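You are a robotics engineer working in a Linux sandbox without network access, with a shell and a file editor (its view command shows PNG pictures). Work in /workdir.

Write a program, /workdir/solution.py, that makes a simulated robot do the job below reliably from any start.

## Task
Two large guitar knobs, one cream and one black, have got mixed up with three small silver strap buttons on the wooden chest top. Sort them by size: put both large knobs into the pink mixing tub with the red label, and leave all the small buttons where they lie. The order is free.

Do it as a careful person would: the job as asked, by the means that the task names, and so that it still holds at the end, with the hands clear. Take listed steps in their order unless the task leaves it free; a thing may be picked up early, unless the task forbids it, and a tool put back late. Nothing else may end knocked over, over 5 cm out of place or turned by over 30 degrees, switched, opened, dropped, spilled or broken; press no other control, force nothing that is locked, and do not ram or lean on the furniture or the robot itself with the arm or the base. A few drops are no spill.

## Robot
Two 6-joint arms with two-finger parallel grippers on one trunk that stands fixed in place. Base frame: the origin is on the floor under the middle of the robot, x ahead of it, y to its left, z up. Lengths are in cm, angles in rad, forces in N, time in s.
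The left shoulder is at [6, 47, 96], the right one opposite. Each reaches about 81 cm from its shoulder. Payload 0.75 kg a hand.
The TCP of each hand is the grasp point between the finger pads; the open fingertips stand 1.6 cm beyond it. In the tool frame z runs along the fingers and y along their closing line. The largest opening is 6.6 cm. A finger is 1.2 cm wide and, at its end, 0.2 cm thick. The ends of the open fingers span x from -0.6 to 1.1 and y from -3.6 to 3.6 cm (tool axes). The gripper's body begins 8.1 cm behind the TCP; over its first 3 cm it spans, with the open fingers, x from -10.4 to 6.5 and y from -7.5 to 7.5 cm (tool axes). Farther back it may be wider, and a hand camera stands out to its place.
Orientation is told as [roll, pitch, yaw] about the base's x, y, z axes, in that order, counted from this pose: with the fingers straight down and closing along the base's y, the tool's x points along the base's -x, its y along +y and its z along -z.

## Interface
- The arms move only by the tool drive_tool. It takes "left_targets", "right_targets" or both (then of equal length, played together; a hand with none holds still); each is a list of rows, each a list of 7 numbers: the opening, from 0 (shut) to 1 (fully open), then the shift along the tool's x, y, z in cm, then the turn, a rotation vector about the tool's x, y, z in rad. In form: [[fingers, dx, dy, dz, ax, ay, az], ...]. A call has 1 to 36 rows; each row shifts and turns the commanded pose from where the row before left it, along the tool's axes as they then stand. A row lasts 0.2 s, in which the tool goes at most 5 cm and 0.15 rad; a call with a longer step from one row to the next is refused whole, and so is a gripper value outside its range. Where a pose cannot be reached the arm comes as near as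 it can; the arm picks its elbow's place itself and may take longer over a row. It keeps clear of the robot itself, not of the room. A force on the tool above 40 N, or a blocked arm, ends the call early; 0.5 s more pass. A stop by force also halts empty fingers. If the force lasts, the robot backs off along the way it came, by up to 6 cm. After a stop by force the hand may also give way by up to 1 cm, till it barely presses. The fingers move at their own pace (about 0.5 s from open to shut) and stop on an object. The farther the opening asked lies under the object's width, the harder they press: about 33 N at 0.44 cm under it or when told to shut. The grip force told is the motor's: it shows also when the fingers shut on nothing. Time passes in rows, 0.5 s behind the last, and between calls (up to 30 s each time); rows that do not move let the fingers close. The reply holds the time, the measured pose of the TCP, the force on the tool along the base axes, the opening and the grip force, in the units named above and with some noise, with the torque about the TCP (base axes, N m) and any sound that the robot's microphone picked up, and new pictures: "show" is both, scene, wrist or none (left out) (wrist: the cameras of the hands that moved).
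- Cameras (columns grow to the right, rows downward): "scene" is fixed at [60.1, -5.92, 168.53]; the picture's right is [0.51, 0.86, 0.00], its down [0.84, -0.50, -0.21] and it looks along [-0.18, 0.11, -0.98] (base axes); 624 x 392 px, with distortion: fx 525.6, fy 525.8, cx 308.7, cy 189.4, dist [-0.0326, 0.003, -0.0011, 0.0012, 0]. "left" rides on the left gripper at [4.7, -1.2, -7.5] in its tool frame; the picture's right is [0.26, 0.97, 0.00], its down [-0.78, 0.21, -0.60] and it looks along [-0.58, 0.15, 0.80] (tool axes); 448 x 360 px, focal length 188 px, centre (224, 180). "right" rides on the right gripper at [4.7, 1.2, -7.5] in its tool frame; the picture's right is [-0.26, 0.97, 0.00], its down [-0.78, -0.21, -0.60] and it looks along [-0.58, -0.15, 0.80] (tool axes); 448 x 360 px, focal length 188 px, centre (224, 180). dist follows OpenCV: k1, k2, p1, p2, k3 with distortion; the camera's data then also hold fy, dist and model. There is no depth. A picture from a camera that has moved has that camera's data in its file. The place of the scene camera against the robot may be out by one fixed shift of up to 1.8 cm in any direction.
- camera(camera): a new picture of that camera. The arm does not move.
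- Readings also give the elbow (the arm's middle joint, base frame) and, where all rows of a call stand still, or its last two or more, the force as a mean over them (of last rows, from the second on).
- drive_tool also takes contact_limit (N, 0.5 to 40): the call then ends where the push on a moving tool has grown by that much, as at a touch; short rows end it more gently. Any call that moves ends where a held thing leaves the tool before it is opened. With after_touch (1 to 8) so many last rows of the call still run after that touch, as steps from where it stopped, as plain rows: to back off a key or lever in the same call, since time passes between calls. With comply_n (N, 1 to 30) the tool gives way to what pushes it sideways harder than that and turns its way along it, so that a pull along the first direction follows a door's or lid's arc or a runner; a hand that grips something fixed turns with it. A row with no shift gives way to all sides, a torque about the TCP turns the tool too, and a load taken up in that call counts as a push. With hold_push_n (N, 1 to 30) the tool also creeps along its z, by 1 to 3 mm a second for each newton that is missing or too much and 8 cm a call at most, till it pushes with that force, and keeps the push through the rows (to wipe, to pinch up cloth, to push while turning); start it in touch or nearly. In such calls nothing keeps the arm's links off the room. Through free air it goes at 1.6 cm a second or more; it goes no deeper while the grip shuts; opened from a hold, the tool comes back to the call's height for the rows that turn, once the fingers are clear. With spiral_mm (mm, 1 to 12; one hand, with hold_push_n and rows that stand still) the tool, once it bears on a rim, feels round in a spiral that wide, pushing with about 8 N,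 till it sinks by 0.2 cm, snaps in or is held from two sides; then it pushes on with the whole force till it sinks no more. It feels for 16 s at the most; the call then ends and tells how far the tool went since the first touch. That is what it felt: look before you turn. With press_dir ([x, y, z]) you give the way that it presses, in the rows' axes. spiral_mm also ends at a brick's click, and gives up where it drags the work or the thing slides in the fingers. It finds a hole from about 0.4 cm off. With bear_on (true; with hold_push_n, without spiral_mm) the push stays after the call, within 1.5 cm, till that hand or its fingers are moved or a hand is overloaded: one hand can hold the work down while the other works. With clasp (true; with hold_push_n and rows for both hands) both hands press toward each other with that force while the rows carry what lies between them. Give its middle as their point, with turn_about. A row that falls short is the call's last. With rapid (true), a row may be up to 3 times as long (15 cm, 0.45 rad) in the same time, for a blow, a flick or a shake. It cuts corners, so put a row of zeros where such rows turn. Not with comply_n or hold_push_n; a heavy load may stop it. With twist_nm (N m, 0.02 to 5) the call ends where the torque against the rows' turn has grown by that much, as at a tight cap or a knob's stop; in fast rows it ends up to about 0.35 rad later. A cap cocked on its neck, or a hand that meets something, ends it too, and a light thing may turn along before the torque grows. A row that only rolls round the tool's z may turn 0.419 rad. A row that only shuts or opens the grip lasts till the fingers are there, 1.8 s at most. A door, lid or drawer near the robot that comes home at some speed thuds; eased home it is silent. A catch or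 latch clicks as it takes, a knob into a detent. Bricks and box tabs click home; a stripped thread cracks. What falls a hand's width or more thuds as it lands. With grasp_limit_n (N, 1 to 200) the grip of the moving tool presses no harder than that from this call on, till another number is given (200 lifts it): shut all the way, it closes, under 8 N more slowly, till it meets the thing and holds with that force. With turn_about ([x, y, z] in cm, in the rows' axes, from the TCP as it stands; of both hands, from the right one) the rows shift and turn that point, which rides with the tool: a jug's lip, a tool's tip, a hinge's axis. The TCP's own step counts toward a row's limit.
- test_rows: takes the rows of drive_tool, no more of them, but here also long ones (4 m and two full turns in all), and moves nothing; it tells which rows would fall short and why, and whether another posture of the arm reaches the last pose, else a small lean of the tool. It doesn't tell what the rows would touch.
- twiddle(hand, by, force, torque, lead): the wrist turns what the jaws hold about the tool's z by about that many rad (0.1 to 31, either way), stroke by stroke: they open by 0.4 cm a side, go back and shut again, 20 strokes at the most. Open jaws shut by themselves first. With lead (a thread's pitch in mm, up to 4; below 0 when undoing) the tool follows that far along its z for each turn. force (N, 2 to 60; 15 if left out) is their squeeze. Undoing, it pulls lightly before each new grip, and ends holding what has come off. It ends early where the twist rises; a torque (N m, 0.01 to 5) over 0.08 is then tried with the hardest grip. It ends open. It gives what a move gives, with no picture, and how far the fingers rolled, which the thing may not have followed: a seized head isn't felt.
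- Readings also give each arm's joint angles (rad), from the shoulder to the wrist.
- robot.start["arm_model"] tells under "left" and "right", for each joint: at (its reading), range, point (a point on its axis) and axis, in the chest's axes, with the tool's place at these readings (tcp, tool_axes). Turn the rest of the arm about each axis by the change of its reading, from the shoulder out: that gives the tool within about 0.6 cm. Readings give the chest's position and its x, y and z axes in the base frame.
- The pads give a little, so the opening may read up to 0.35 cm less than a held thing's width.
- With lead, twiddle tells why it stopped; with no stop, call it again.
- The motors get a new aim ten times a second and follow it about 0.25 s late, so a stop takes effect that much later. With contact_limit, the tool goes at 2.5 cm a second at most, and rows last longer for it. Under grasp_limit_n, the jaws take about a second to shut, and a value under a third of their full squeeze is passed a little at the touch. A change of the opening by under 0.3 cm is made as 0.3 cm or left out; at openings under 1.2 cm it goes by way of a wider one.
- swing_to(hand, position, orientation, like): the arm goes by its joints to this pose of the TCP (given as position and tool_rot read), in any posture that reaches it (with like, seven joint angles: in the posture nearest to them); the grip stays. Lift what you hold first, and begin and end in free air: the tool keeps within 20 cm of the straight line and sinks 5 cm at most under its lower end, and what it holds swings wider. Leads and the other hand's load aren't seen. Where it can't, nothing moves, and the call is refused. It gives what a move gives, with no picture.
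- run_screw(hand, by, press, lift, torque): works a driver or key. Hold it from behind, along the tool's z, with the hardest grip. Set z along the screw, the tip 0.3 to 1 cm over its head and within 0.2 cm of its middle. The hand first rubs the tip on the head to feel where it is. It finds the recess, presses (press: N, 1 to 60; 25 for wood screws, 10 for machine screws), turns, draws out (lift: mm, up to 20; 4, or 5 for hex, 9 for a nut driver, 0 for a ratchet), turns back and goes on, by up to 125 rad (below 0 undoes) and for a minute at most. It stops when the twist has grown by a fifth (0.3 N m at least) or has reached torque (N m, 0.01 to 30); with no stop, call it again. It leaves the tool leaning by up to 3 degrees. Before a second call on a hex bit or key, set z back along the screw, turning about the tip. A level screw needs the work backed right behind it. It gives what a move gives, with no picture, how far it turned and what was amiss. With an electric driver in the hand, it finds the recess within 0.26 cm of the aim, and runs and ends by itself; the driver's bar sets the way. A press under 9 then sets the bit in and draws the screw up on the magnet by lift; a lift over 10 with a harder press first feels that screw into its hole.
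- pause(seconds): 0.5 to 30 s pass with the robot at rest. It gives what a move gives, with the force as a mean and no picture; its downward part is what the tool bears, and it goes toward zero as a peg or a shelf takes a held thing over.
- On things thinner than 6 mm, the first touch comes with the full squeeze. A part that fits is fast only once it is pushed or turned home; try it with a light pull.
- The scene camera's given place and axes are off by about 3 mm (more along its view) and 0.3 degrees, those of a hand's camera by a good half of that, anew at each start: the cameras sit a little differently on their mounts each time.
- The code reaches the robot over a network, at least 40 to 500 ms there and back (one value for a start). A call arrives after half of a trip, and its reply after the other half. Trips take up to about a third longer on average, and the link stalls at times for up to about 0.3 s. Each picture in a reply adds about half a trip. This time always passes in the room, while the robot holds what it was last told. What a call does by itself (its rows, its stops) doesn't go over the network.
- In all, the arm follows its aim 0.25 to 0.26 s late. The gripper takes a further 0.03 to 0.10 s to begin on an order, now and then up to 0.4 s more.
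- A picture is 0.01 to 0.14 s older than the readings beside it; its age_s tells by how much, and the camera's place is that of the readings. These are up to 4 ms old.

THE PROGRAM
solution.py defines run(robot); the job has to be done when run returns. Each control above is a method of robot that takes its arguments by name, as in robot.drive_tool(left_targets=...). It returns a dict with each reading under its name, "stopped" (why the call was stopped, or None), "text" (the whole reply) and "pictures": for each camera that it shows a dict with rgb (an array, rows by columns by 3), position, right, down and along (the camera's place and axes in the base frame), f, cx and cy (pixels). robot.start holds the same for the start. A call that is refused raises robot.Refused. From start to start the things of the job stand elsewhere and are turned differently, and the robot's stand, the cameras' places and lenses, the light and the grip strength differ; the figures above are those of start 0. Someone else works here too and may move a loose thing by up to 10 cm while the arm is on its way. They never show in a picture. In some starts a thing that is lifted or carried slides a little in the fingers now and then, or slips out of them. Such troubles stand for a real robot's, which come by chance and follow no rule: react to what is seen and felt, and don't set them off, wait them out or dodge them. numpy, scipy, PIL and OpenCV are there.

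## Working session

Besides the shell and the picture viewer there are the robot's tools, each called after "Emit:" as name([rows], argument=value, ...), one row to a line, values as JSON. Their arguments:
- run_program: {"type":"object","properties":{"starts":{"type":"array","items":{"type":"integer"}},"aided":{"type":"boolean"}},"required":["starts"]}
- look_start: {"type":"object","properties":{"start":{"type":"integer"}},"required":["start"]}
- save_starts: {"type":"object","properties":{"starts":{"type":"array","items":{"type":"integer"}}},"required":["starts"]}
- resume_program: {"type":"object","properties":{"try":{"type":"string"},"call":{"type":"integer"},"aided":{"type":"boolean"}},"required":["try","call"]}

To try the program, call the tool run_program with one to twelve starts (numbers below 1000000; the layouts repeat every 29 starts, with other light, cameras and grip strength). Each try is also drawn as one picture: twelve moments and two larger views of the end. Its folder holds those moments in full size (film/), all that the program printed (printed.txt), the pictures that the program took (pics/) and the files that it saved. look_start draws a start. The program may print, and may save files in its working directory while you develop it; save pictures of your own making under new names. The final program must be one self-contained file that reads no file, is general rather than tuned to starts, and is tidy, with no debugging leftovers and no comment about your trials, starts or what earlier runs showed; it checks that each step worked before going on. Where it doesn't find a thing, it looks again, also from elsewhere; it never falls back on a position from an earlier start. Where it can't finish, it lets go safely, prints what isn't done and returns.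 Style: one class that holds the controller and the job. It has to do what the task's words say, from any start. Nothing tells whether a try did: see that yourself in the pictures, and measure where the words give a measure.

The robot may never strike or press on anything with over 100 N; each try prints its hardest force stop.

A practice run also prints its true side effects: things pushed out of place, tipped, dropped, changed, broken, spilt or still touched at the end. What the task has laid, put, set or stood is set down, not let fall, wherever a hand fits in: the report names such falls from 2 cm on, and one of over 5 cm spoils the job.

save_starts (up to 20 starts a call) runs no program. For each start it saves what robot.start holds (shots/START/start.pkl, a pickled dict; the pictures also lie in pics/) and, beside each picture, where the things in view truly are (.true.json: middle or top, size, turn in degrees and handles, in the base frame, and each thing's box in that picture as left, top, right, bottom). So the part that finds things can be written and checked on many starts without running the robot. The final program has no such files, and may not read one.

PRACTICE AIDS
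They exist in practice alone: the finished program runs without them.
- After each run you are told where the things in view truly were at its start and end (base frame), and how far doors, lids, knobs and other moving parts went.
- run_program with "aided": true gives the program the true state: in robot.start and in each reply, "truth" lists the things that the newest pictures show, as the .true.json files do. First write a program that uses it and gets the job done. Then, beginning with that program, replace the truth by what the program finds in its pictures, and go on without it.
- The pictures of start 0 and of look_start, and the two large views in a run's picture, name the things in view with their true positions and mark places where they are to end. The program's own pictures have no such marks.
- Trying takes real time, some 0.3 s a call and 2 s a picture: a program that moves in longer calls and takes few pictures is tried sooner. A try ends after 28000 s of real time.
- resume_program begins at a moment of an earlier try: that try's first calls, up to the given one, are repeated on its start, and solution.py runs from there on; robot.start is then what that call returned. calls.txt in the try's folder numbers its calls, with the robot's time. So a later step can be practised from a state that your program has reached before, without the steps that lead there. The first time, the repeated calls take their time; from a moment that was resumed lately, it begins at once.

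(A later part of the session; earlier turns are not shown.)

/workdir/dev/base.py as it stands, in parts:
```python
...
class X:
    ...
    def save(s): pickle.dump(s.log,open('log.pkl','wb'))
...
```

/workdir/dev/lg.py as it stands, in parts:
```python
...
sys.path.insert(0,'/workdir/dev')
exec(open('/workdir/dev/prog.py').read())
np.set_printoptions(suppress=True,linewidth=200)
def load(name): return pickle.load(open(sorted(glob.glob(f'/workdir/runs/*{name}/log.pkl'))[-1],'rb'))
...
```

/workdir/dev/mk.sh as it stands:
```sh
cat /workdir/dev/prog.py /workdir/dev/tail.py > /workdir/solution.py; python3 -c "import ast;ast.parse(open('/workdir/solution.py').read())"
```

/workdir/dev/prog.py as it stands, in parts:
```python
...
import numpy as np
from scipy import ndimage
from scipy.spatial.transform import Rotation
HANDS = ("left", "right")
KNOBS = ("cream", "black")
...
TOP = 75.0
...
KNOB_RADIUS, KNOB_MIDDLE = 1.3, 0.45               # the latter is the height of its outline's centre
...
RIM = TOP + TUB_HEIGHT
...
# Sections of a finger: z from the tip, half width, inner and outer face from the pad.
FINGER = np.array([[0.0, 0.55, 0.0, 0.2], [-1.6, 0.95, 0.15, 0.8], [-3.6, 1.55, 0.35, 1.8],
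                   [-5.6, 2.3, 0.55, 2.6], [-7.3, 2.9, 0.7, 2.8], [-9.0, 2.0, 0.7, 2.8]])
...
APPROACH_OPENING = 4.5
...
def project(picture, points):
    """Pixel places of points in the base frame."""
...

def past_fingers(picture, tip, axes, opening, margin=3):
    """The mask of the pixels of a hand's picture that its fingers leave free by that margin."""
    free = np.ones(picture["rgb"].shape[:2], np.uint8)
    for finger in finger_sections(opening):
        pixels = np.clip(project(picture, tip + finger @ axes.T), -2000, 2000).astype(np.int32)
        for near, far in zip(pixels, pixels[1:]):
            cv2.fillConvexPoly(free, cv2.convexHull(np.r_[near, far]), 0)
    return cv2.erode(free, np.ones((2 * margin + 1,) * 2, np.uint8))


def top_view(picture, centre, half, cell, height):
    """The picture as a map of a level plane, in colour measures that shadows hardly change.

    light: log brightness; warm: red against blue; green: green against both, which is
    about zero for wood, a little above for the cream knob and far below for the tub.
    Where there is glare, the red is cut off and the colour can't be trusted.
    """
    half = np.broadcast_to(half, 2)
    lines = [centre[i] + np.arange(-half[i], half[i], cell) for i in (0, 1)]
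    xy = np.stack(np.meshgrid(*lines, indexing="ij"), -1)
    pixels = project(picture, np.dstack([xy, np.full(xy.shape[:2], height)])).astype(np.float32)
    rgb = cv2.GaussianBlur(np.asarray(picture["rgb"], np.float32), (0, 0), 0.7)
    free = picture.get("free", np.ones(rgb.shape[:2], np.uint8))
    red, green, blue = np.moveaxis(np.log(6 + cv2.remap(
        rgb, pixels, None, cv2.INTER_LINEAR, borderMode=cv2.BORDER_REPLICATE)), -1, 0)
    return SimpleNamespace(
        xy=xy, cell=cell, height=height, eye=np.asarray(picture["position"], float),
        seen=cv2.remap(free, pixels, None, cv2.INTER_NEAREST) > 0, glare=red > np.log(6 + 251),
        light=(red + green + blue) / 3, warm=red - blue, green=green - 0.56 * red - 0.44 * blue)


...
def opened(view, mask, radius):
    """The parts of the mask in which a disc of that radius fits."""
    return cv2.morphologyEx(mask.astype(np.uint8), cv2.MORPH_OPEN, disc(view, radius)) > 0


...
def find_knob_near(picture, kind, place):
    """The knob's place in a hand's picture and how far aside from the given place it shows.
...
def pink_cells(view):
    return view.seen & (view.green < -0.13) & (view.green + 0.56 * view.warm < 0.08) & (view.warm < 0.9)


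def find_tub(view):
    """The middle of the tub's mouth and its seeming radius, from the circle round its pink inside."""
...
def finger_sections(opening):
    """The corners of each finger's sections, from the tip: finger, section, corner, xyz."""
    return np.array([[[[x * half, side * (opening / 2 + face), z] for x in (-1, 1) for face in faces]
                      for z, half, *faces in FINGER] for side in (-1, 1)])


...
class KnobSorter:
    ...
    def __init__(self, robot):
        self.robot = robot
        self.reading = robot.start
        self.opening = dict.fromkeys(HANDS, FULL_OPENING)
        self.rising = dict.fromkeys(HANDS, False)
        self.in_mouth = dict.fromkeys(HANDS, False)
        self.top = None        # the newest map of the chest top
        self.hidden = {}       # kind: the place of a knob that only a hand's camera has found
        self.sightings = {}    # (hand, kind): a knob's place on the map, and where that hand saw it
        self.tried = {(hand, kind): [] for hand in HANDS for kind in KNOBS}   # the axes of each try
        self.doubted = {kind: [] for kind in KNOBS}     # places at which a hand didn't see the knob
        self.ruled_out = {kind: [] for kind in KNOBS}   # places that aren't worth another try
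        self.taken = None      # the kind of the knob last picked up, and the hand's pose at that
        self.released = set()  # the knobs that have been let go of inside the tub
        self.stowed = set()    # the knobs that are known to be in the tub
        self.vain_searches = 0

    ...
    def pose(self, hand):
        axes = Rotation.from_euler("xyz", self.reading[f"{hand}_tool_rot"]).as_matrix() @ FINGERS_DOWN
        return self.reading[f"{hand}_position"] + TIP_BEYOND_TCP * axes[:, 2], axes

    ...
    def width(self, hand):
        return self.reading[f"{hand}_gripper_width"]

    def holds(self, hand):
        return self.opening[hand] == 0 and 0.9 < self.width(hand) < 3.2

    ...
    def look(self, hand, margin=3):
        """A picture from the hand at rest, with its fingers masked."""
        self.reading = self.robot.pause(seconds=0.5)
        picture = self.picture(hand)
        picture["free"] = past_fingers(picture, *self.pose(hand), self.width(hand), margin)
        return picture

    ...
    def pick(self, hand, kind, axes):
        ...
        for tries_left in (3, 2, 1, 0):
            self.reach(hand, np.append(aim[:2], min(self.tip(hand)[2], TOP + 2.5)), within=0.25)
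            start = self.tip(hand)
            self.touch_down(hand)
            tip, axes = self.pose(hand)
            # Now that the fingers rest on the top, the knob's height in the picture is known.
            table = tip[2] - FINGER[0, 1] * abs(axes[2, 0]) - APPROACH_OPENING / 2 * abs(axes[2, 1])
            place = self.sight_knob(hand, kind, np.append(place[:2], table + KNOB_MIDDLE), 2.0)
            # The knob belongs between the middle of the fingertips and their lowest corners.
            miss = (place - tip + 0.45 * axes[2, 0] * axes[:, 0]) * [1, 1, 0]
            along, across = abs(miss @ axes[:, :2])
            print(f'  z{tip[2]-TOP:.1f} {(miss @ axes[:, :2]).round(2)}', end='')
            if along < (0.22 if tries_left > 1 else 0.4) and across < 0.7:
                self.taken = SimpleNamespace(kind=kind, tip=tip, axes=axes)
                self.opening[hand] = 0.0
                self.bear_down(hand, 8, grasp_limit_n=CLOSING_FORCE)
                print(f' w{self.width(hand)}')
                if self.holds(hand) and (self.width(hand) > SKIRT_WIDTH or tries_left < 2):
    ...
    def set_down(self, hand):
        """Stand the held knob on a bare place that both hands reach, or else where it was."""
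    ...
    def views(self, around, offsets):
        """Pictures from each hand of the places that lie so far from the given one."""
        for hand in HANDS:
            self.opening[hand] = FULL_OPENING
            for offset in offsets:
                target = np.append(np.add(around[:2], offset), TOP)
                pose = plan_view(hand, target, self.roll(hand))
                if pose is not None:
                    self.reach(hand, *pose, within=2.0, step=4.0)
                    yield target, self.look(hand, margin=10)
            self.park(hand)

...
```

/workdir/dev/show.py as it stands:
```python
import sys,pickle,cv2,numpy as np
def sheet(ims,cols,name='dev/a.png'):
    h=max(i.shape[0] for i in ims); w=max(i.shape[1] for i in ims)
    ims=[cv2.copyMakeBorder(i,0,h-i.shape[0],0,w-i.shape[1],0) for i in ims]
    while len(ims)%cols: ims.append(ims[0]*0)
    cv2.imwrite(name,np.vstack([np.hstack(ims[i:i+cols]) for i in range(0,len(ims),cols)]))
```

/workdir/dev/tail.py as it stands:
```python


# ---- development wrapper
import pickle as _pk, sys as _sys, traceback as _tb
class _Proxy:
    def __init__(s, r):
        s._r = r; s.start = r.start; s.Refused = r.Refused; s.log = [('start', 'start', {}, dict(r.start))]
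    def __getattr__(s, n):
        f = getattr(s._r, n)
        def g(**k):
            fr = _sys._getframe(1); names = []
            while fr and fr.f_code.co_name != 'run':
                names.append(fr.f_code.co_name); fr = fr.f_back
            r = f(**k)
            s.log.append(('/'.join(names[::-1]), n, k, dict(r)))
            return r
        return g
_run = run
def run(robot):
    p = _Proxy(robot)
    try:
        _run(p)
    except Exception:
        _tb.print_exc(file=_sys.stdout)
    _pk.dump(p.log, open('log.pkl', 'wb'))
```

View /workdir/dev/a.png

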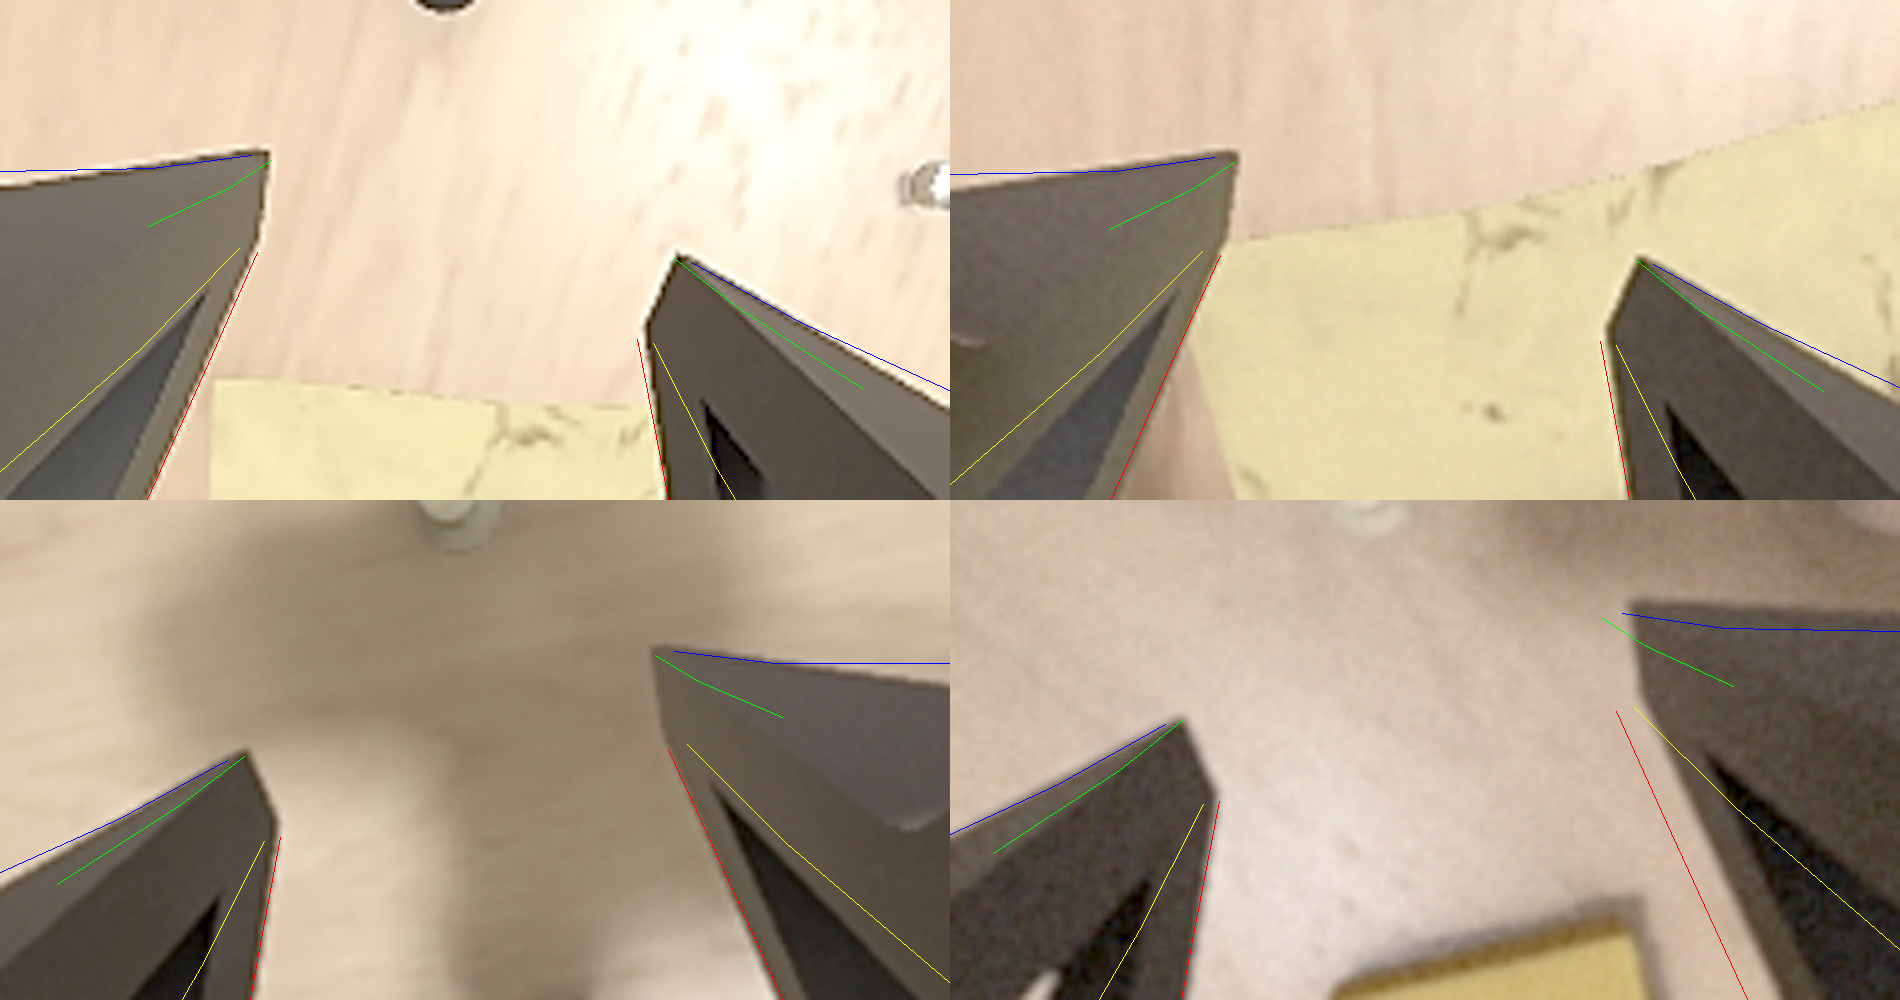

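```bash
cd /workdir; python3 - <<'E'
s=open('dev/prog.py').read()
def rep(a,b,n=1):
    global s
    assert s.count(a)==n,(a,s.count(a))
    s=s.replace(a,b)
a=s.index("def past_fingers("); b=s.index("def top_view(")
s=s[:a]+'''def finger_mask(picture, sections):
    """The pixels that a finger covers, from the corners of its sections in the base frame."""
    mask = np.zeros(picture["rgb"].shape[:2], np.uint8)
    pixels = np.clip(project(picture, sections), -2000, 2000).round().astype(np.int32)
    for near, far in zip(pixels, pixels[1:]):
        cv2.fillConvexPoly(mask, cv2.convexHull(np.r_[near, far]), 1)
    return mask


def past_fingers(picture, fingers, margin):
    """The mask of the pixels of a hand's picture that its fingers leave free by that margin."""
    covered = np.max([finger_mask(picture, finger) for finger in fingers], axis=0)
    return 1 - cv2.dilate(covered, np.ones((2 * margin + 1,) * 2, np.uint8))


def mount_error(picture, fingers, reach=20, size=28):
    """How far a hand's camera sits from its given place, by where it sees the dark fingertips.

    None if they don't stand out from what lies behind them.
    """
    light = np.log(6 + cv2.GaussianBlur(np.asarray(picture["rgb"], np.float32).mean(2), (0, 0), 1.0))
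    ends, seen = fingers[:, 0].mean(1), []
    for finger, pixel in zip(fingers, project(picture, ends)):
        def window(image, half):
            return cv2.getRectSubPix(image.astype(np.float32), (2 * half + 1,) * 2, pixel.round().tolist())
        mask, band = window(finger_mask(picture, finger), size), np.ones((7, 7), np.uint8)
        outside, inside = cv2.dilate(mask, band) - mask, mask - cv2.erode(mask, band)
        contrast = cv2.matchTemplate(window(light, size + reach),
                                     outside / outside.sum() - inside / inside.sum(), cv2.TM_CCORR)
        _, best, _, place = cv2.minMaxLoc(contrast)
        if best < 0.4:
            return None
        seen.append(pixel + place - reach)
    fit = optimize.least_squares(lambda error: (project(picture, ends - error) - seen).ravel(), np.zeros(3))
    return fit.x if abs(fit.fun).max() < 2.5 and np.linalg.norm(fit.x) < 1.2 else None


'''+s[b:]
rep("from scipy import ndimage","from scipy import ndimage, optimize")
rep('''        """A picture from the hand at rest, with its fingers masked."""
        self.reading = self.robot.pause(seconds=0.5)
        picture = self.picture(hand)
        picture["free"] = past_fingers(picture, *self.pose(hand), self.width(hand), margin)
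''','''        """A picture from the hand at rest, with the camera's place corrected and the fingers masked."""
        self.reading = self.robot.pause(seconds=0.5)
        picture, (tip, axes) = self.picture(hand), self.pose(hand)
        fingers = tip + finger_sections(self.width(hand)) @ axes.T
        if self.width(hand) > APPROACH_OPENING - 0.5 and tip[2] > TOP + 2.0:
            error = mount_error(picture, fingers)
            if error is not None:
                self.mount_errors[hand].append(error @ axes)
        if self.mount_errors[hand]:
            picture["position"] = picture["position"] + axes @ np.median(self.mount_errors[hand], axis=0)
        picture["free"] = past_fingers(picture, fingers, margin)
''')
rep('''        self.top = None        # the newest''','''        self.mount_errors = {hand: [] for hand in HANDS}   # of the hands' cameras, in tool axes
        self.top = None        # the newest''')
open('dev/prog.py','w').write(s)
E
cat > dev/cal.py <<'E'
import sys;sys.path.insert(0,'/workdir/dev')
from lg import *
def raw(L,i):
    who,n,k,r=L[i]; h=k['camera']; pic=dict(r['pictures'][h])
    pr=next(x[3] for x in L[i::-1] if x[1]!='camera'); tip,ax=pose(pr,h); w=pr[h+'_gripper_width']
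    return pic,tip,ax,w,tip+finger_sections(w)@ax.T
def errors(L,h):
    E=[];n=0
    for i,x in enumerate(L):
        if x[1]=='camera' and x[2]['camera']==h:
            pic,tip,ax,w,F=raw(L,i)
            if w>4 and tip[2]>TOP+2:
                n+=1; e=mount_error(pic,F)
                if e is not None: E.append(e@ax)
    return np.array(E),n
def cal(L,i,e,margin=3):
    pic,tip,ax,w,F=raw(L,i); pic['position']=pic['position']+ax@e; pic['free']=past_fingers(pic,F,margin); return pic,tip,ax,w
if __name__=='__main__':
  G=[]
  for f in sorted(sum([glob.glob(f'/workdir/runs/{a}_*/log.pkl') for a in sys.argv[1:]],[])):
    L=pickle.load(open(f,'rb')); name=f.split('/')[-2]; o=name; M={}
    for h in HANDS:
        E,n=errors(L,h)
        if n: M[h]=np.median(E,0); o+=f' {h[0]} {len(E)}/{n} {M[h].round(2)} sd{E.std(0).max():.2f}'
    print(o)
    for i,(who,n,k,r) in enumerate(L):
        if n=='drive_tool' and who.endswith('pick/bear_down/drive') or (n=='drive_tool' and 'trial' in who and 'hold_push_n' in k and list(k.values())[0][0][0]==0 and L[i-1][1]=='camera'):
            h='right' if 'right_targets' in k else 'left'; row=[]
            for e in (np.zeros(3),M[h]):
                pic,tip,ax,w=cal(L,i-1,e); table=tip[2]-.55*abs(ax[2,0])-2.25*abs(ax[2,1])
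                c=[find_knob_near(pic,kind,np.append(tip[:2],table+.45)) for kind in KNOBS]; pl,a=min(c,key=lambda c:c[1])
                if pl is None: break
                d=ax[:,0]*[1,1,0]; row.append((pl-tip)@d/np.linalg.norm(d))
            else: G.append((*row,np.degrees(np.arcsin(ax[2,0])),r[h+'_gripper_width'],int(name[:3]),int(name[9:])))
  np.save('/workdir/data/grips.npy',G); print(len(G))
E
python3 dev/cal.py 010 011 012 013 014 | sed 's/  */ /g'
```

```text
010_start12 l 12/16 [-0.59 0.09 0.27] sd0.06 r 1/2 [-0.36 0.13 0.14] sd0.00
010_start16 l 21/22 [-0.54 -0.01 0.64] sd0.07 r 7/10 [-0.38 -0.06 0.23] sd0.07
010_start2 l 7/18 [-0.3 0.1 0.24] sd0.04 r 5/10 [-0.09 0.16 0.02] sd0.05
010_start23 l 7/18 [-0.38 -0.1 -0.03] sd0.04 r 4/10 [-0.29 0.09 0.17] sd0.06
010_start5 l 14/20 [-0.22 0.09 0.26] sd0.07 r 5/10 [-0.12 0.03 0.25] sd0.08
011_start0 l 11/18 [-0.14 0.08 0.21] sd0.06 r 8/10 [-0.38 0.07 0.56] sd0.07
011_start11 l 13/18 [-0.47 0.09 0.41] sd0.05 r 5/10 [-0.45 0.2 0.33] sd0.06
011_start12 l 13/18 [-0.59 0.1 0.3 ] sd0.05 r 9/10 [-0.38 0.14 0.24] sd0.06
011_start2 l 12/18 [-0.33 0.1 0.24] sd0.08 r 4/10 [-0.09 0.15 0.01] sd0.02
011_start23 l 13/18 [-0.4 0.01 -0.03] sd0.06 r 3/10 [-0.27 0.1 0.2 ] sd0.06
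012_start1 l 2/2 [-0.34 -0.06 0.11] sd0.02 r 13/14 [-0.45 -0.15 0.48] sd0.06
012_start18 l 10/12 [-0.63 0.27 0.53] sd0.06 r 11/12 [-0.53 -0.05 0.25] sd0.08
012_start27 l 10/11 [-0.35 0.05 0.28] sd0.05 r 10/11 [-0.35 -0.08 0.35] sd0.05
012_start3 l 5/5 [-0.56 0.07 0.31] sd0.03 r 11/11 [-0.25 0.06 0.19] sd0.17
013_start0 l 3/3 [-0.15 0.15 0.17] sd0.02 r 8/8 [-0.32 0.15 0.47] sd0.06
013_start11 l 6/8 [-0.43 0.08 0.41] sd0.08 r 11/14 [-0.41 0.2 0.32] sd0.06
013_start12 l 5/5 [-0.52 0.02 0.26] sd0.04 r 21/23 [-0.38 0.14 0.27] sd0.05
013_start2 l 6/8 [-0.3 0.11 0.23] sd0.04 r 12/14 [-0.1 0.14 0.09] sd0.06
014_start10 r 10/11 [-0.28 -0.05 -0.16] sd0.05
014_start13 l 20/23 [-0.47 -0.1 0.14] sd0.03 r 30/39 [-0.28 0.2 0.06] sd0.29
014_start15 l 3/3 [-0.2 -0.03 0.19] sd0.07 r 10/11 [-0.33 0.15 0.18] sd0.05
014_start17 l 6/6 [-0.29 0.22 0.37] sd0.04 r 11/13 [-0.47 -0.04 0.16] sd0.09
014_start19 l 13/15 [-0.32 0.11 0.2 ] sd0.06 r 2/2 [-0.62 -0.09 0.19] sd0.07
014_start4 l 5/6 [-0.21 -0.11 0.49] sd0.05 r 9/11 [-0.36 0.13 0.15] sd0.06
014_start7 l 6/8 [-0.36 0.08 0.34] sd0.03
014_start8 r 19/21 [-0.84 -0.07 0.28] sd0.07
162
```

```bash
cd /workdir; cat > dev/t_g.py <<'E'
import numpy as np, matplotlib; matplotlib.use('Agg'); import matplotlib.pyplot as P
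G=np.load('/workdir/data/grips.npy'); f,a=P.subplots(1,2,figsize=(14,5))
for j in(0,1):
    m=G[:,2]>0; s=a[j].scatter(G[m,j],G[m,3],c=G[m,2],cmap='jet',s=18); a[j].scatter(G[~m,j],G[~m,3],c='k',marker='x'); a[j].grid(); a[j].set_title(['raw','calibrated'][j]); a[j].set_ylim(1.1,2.6)
P.colorbar(s); P.tight_layout(); P.savefig('/workdir/dev/a.png',dpi=90)
E
python3 dev/t_g.py 2>&1 | tail -1
```

```text
ModuleNotFoundError: No module named 'matplotlib'
```

View /workdir/dev/a.png

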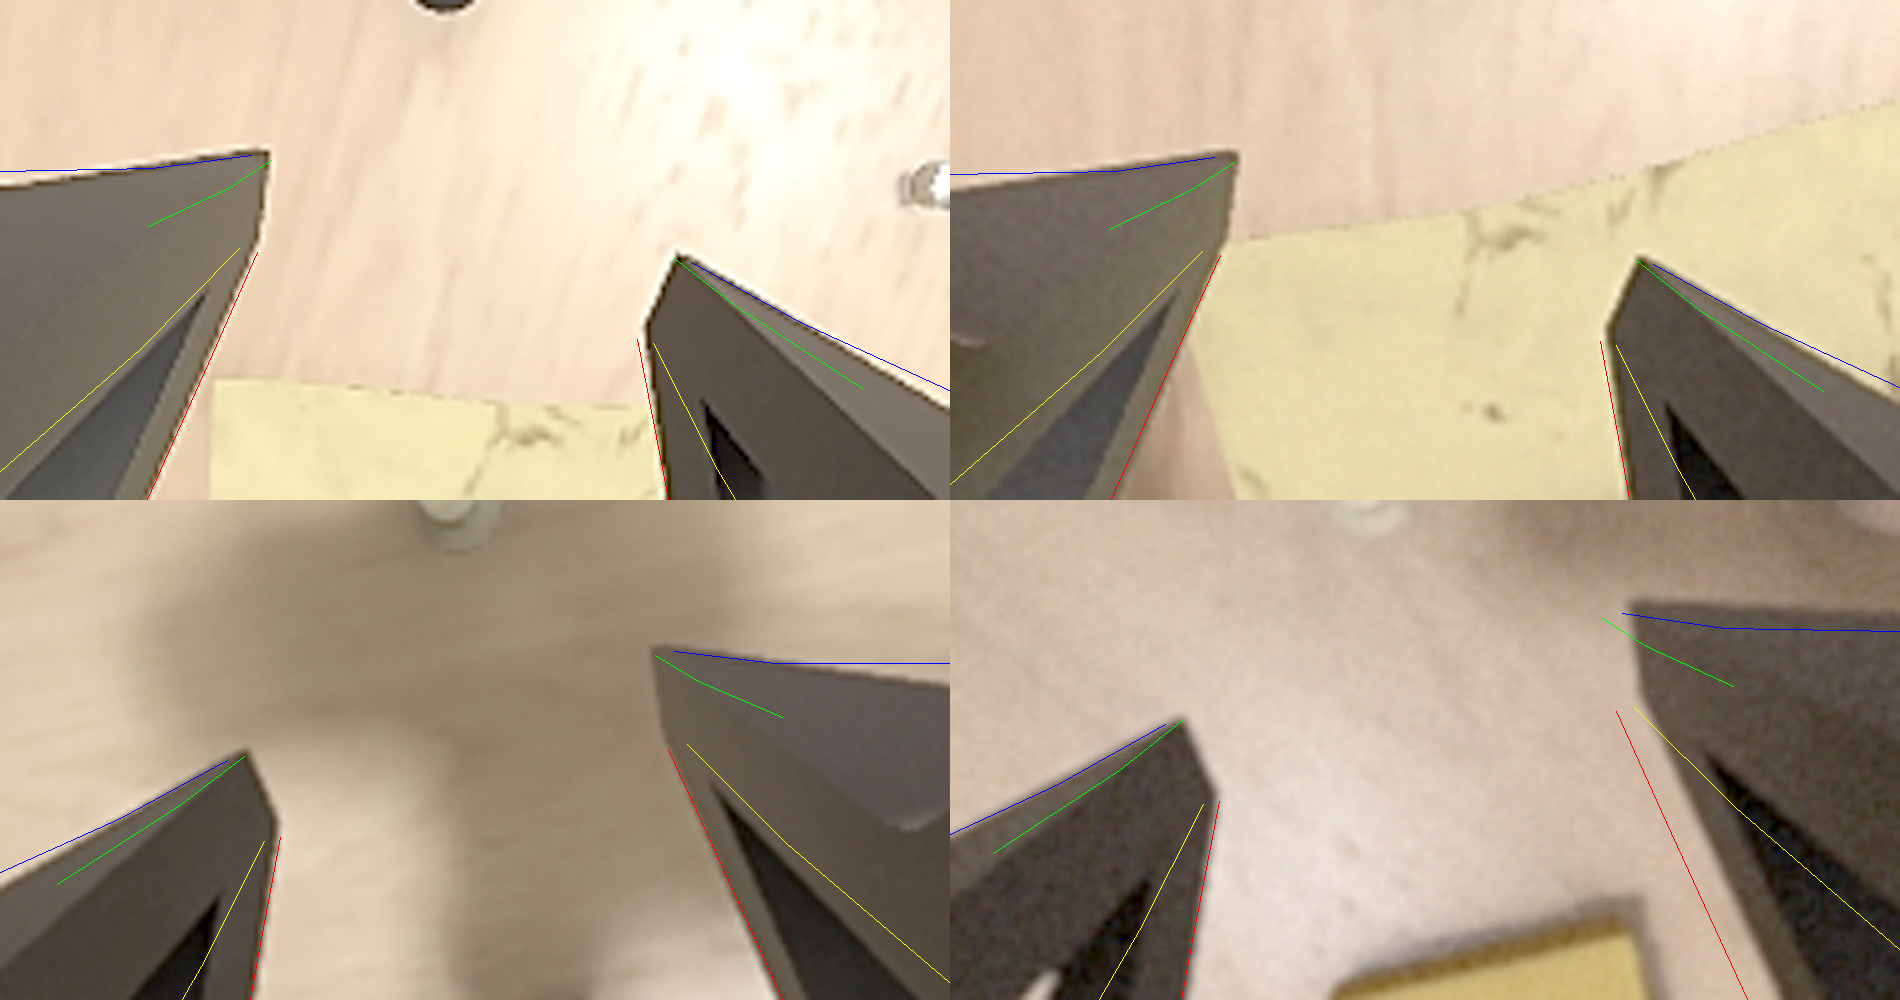

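```bash
cd /workdir; cat > dev/t_g.py <<'E'
import numpy as np, cv2
G=np.load('/workdir/data/grips.npy'); ims=[]
for j in(0,1):
    im=np.full((400,600,3),255,'uint8'); X=lambda x:int(330+x*270); Y=lambda w:int(390-(max(w,1.2)-1.2)*270)
    for x in np.arange(-1.2,1.01,.2): cv2.line(im,(X(x),0),(X(x),400),(220,220,220)); cv2.putText(im,f'{x:.1f}',(X(x)-12,12),0,.35,(0,0,0))
    for w in np.arange(1.2,2.6,.2): cv2.line(im,(0,Y(w)),(600,Y(w)),(220,220,220)); cv2.putText(im,f'{w:.1f}',(0,Y(w)),0,.35,(0,0,0))
    for g in G: cv2.circle(im,(X(g[j]),Y(g[3])),3,(0,0,0) if g[2]<0 else (255,0,0) if g[2]<22 else (0,0,255),-1)
    ims.append(im)
cv2.imwrite('/workdir/dev/a.png',np.hstack(ims))
E
python3 dev/t_g.py
```

```text
(no output)
```

View /workdir/dev/a.png

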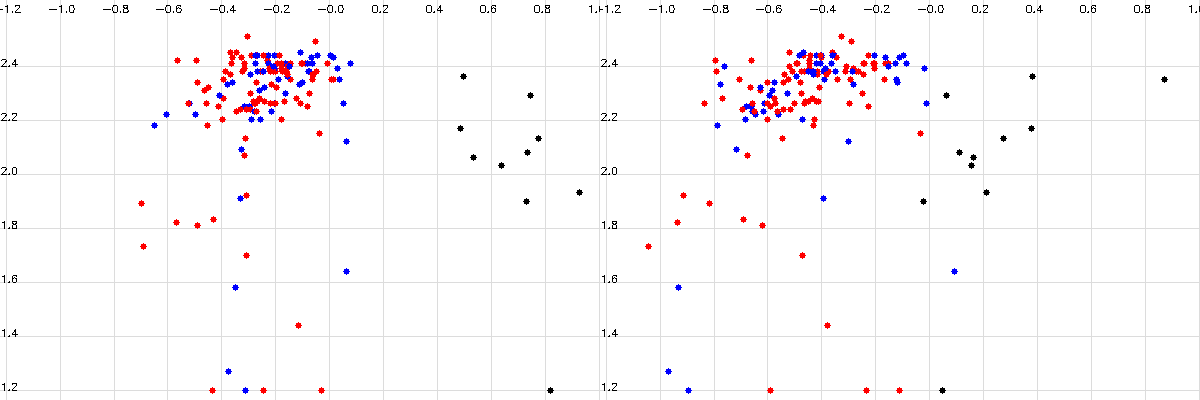

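```bash
cd /workdir; python3 - <<'E'
s=open('dev/prog.py').read()
def rep(a,b,n=1):
    global s
    assert s.count(a)==n,(a,s.count(a))
    s=s.replace(a,b)
rep("[[0.0, 0.55, 0.0, 0.2], [-1.6, 0.95, 0.15, 0.8]","[[0.0, 0.55, 0.1, 0.3], [-1.6, 0.95, 0.2, 0.85]")
rep('''            # The knob belongs between the middle of the fingertips and their lowest corners.
            miss = (place - tip + 0.45 * axes[2, 0] * axes[:, 0]) * [1, 1, 0]''','''            # The knob belongs between the middle of the fingertips and their lowest corners.
            miss = (place - tip + 0.8 * axes[2, 0] * axes[:, 0]) * [1, 1, 0]''')
open('dev/prog.py','w').write(s)
E
python3 dev/cal.py 010 011 012 013 014 > /tmp/cal.txt; python3 - <<'E'
import re,numpy as np
t=open('/tmp/cal.txt').read()
A=np.array([[float(v) for v in m.split()] for m in re.findall(r'\[(.*?)\]',t)]); print(A.mean(0),A.std(0)); print(np.array([[int(a),int(b)] for a,b in re.findall(r'(\d+)/(\d+)',t)]).sum(0))
G=np.load('/workdir/data/grips.npy')
for lo in np.arange(-1.1,1,.15):
    m=(G[:,1]>=lo)&(G[:,1]<lo+.15)
    for fl in(1,-1):
        mm=m&(G[:,2]*fl>0)
        if mm.any(): print(fl,round(lo,2),mm.sum(),np.median(G[mm,3]),(G[mm,3]<2.15).sum(),end=' | ')
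E
cat > dev/t_x2.py <<'E'
from cal import *
from show import sheet
L=load('014_start8'); e=np.median(errors(L,'right')[0],0); ims=[]
for i in (81,85,157,161,198,202):
    pic,tip,ax,w=cal(L,i,e); v=top_view(pic,np.array([57.2,-14.8,RIM]),9.,.15,RIM)
    px=project(pic,np.dstack([v.xy,np.full(v.xy.shape[:2],v.height)])).astype('f')
    rgb=cv2.remap(pic['rgb'][...,::-1].copy(),px,None,1)//(2-v.seen[...,None]).astype('uint8')
    pk=np.dstack([pink_cells(v)*255,ndimage.binary_fill_holes(opened(v,pink_cells(v),.3))*255,v.seen*100]).astype('uint8')
    ims.append(cv2.resize(np.vstack([rgb,pk]),None,fx=2,fy=2)); print(i,find_tub(v))
sheet(ims,6,'/workdir/dev/a.png')
E
cd dev; python3 t_x2.py
```

```text
[-0.22163265  0.06571429 -0.07122449] [0.16301179 0.11201312 0.14573715]
[472 606]
1 -1.1 5 1.73 5 | 1 -0.95 8 2.2699999999999996 2 | 1 -0.8 22 2.255 4 | 1 -0.65 31 2.3 2 | 1 -0.5 45 2.38 3 | 1 -0.35 24 2.385 2 | 1 -0.2 13 2.41 1 | 1 -0.05 2 1.9499999999999997 1 | -1 -0.05 4 1.99 3 | -1 0.1 4 2.045 4 | -1 0.25 2 2.2649999999999997 0 | -1 0.85 1 2.35 0 | 81 None
85 [ 56.97050605 -14.57294683  86.38235239]
157 None
161 [ 56.99173655 -14.81739365  86.2427292 ]
198 None
202 [ 57.1913757  -14.73183643  86.42340044]
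```

View /workdir/dev/a.png

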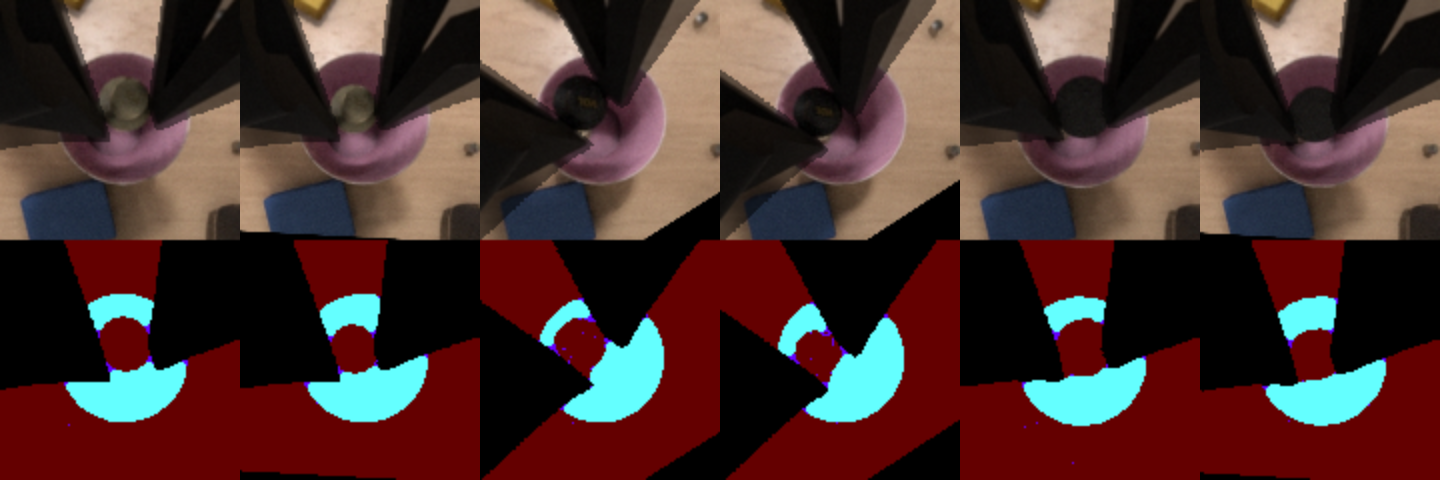

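```bash
cd /workdir; python3 - <<'E'
s=open('dev/prog.py').read()
def rep(a,b,n=1):
    global s
    assert s.count(a)==n,(a,s.count(a))
    s=s.replace(a,b)
rep('''        picture["free"] = past_fingers(picture, fingers, margin)
''','''        picture["free"] = past_fingers(picture, fingers, margin)
        if self.holds(hand):
            knob = tip - 0.6 * axes[:, 2] - 0.3 * axes[:, 0]
            radius = picture["f"] * (KNOB_RADIUS + 0.3) / np.linalg.norm(knob - picture["position"])
            cv2.circle(picture["free"], project(picture, knob).astype(int).tolist(), int(radius), 0, -1)
''')
rep('''        for hand in HANDS:
            if self.holds(hand):
                self.set_down(hand)
''','''        if 0 in self.opening.values():
            self.reading = self.robot.pause(seconds=0.5)
        for hand in HANDS:
            if self.holds(hand):
                self.set_down(hand)
''')
open('dev/prog.py','w').write(s)
E
cat > dev/t_x3.py <<'E'
from cal import *
import collections
C=collections.Counter(); Z=[]
for f in sorted(sum([glob.glob(f'/workdir/runs/{a}_*/log.pkl') for a in sys.argv[1:]],[])):
    L=pickle.load(open(f,'rb')); M={}
    for i,(who,n,k,r) in enumerate(L):
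        if n=='camera' and 'sight_tub' in who:
            h=k['camera']
            if h not in M: M[h]=np.median(errors(L,h)[0],0)
            picture,tip,axes,w=cal(L,i,M[h])
            knob = tip - 0.6 * axes[:, 2] - 0.3 * axes[:, 0]
            radius = picture["f"] * (KNOB_RADIUS + 0.3) / np.linalg.norm(knob - picture["position"])
            cv2.circle(picture["free"], project(picture, knob).astype(int).tolist(), int(radius), 0, -1)
            T={t['name'].split()[0]:np.array(t['centre']) for t in r.get('truth',[]) if t['name'] in('cream volume knob','black volume knob','stained mixing tub')}
            m=find_tub(top_view(picture,np.append(T['stained'][:2],RIM),18.,.15,RIM)); C[m is not None]+=1
            held=max((T[k] for k in KNOBS if k in T),key=lambda c:c[2])
            if m is None: print(f.split('/')[-2],i)
            else: Z.append(np.r_[(knob-m)-(held-np.append(T['stained'][:2],RIM)),m[2]-RIM])
print(C,np.mean(Z,0).round(2),np.std(Z,0).round(2),abs(np.array(Z)).max(0).round(2))
E
cd dev; python3 t_x3.py 012 013 014; sh mk.sh
```

```text
014_start19 36
014_start19 107
Counter({True: 122, False: 2}) [-0.06  0.09  0.11 -0.31] [0.22 0.24 0.15 0.33] [0.6  0.68 0.53 1.46]
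```

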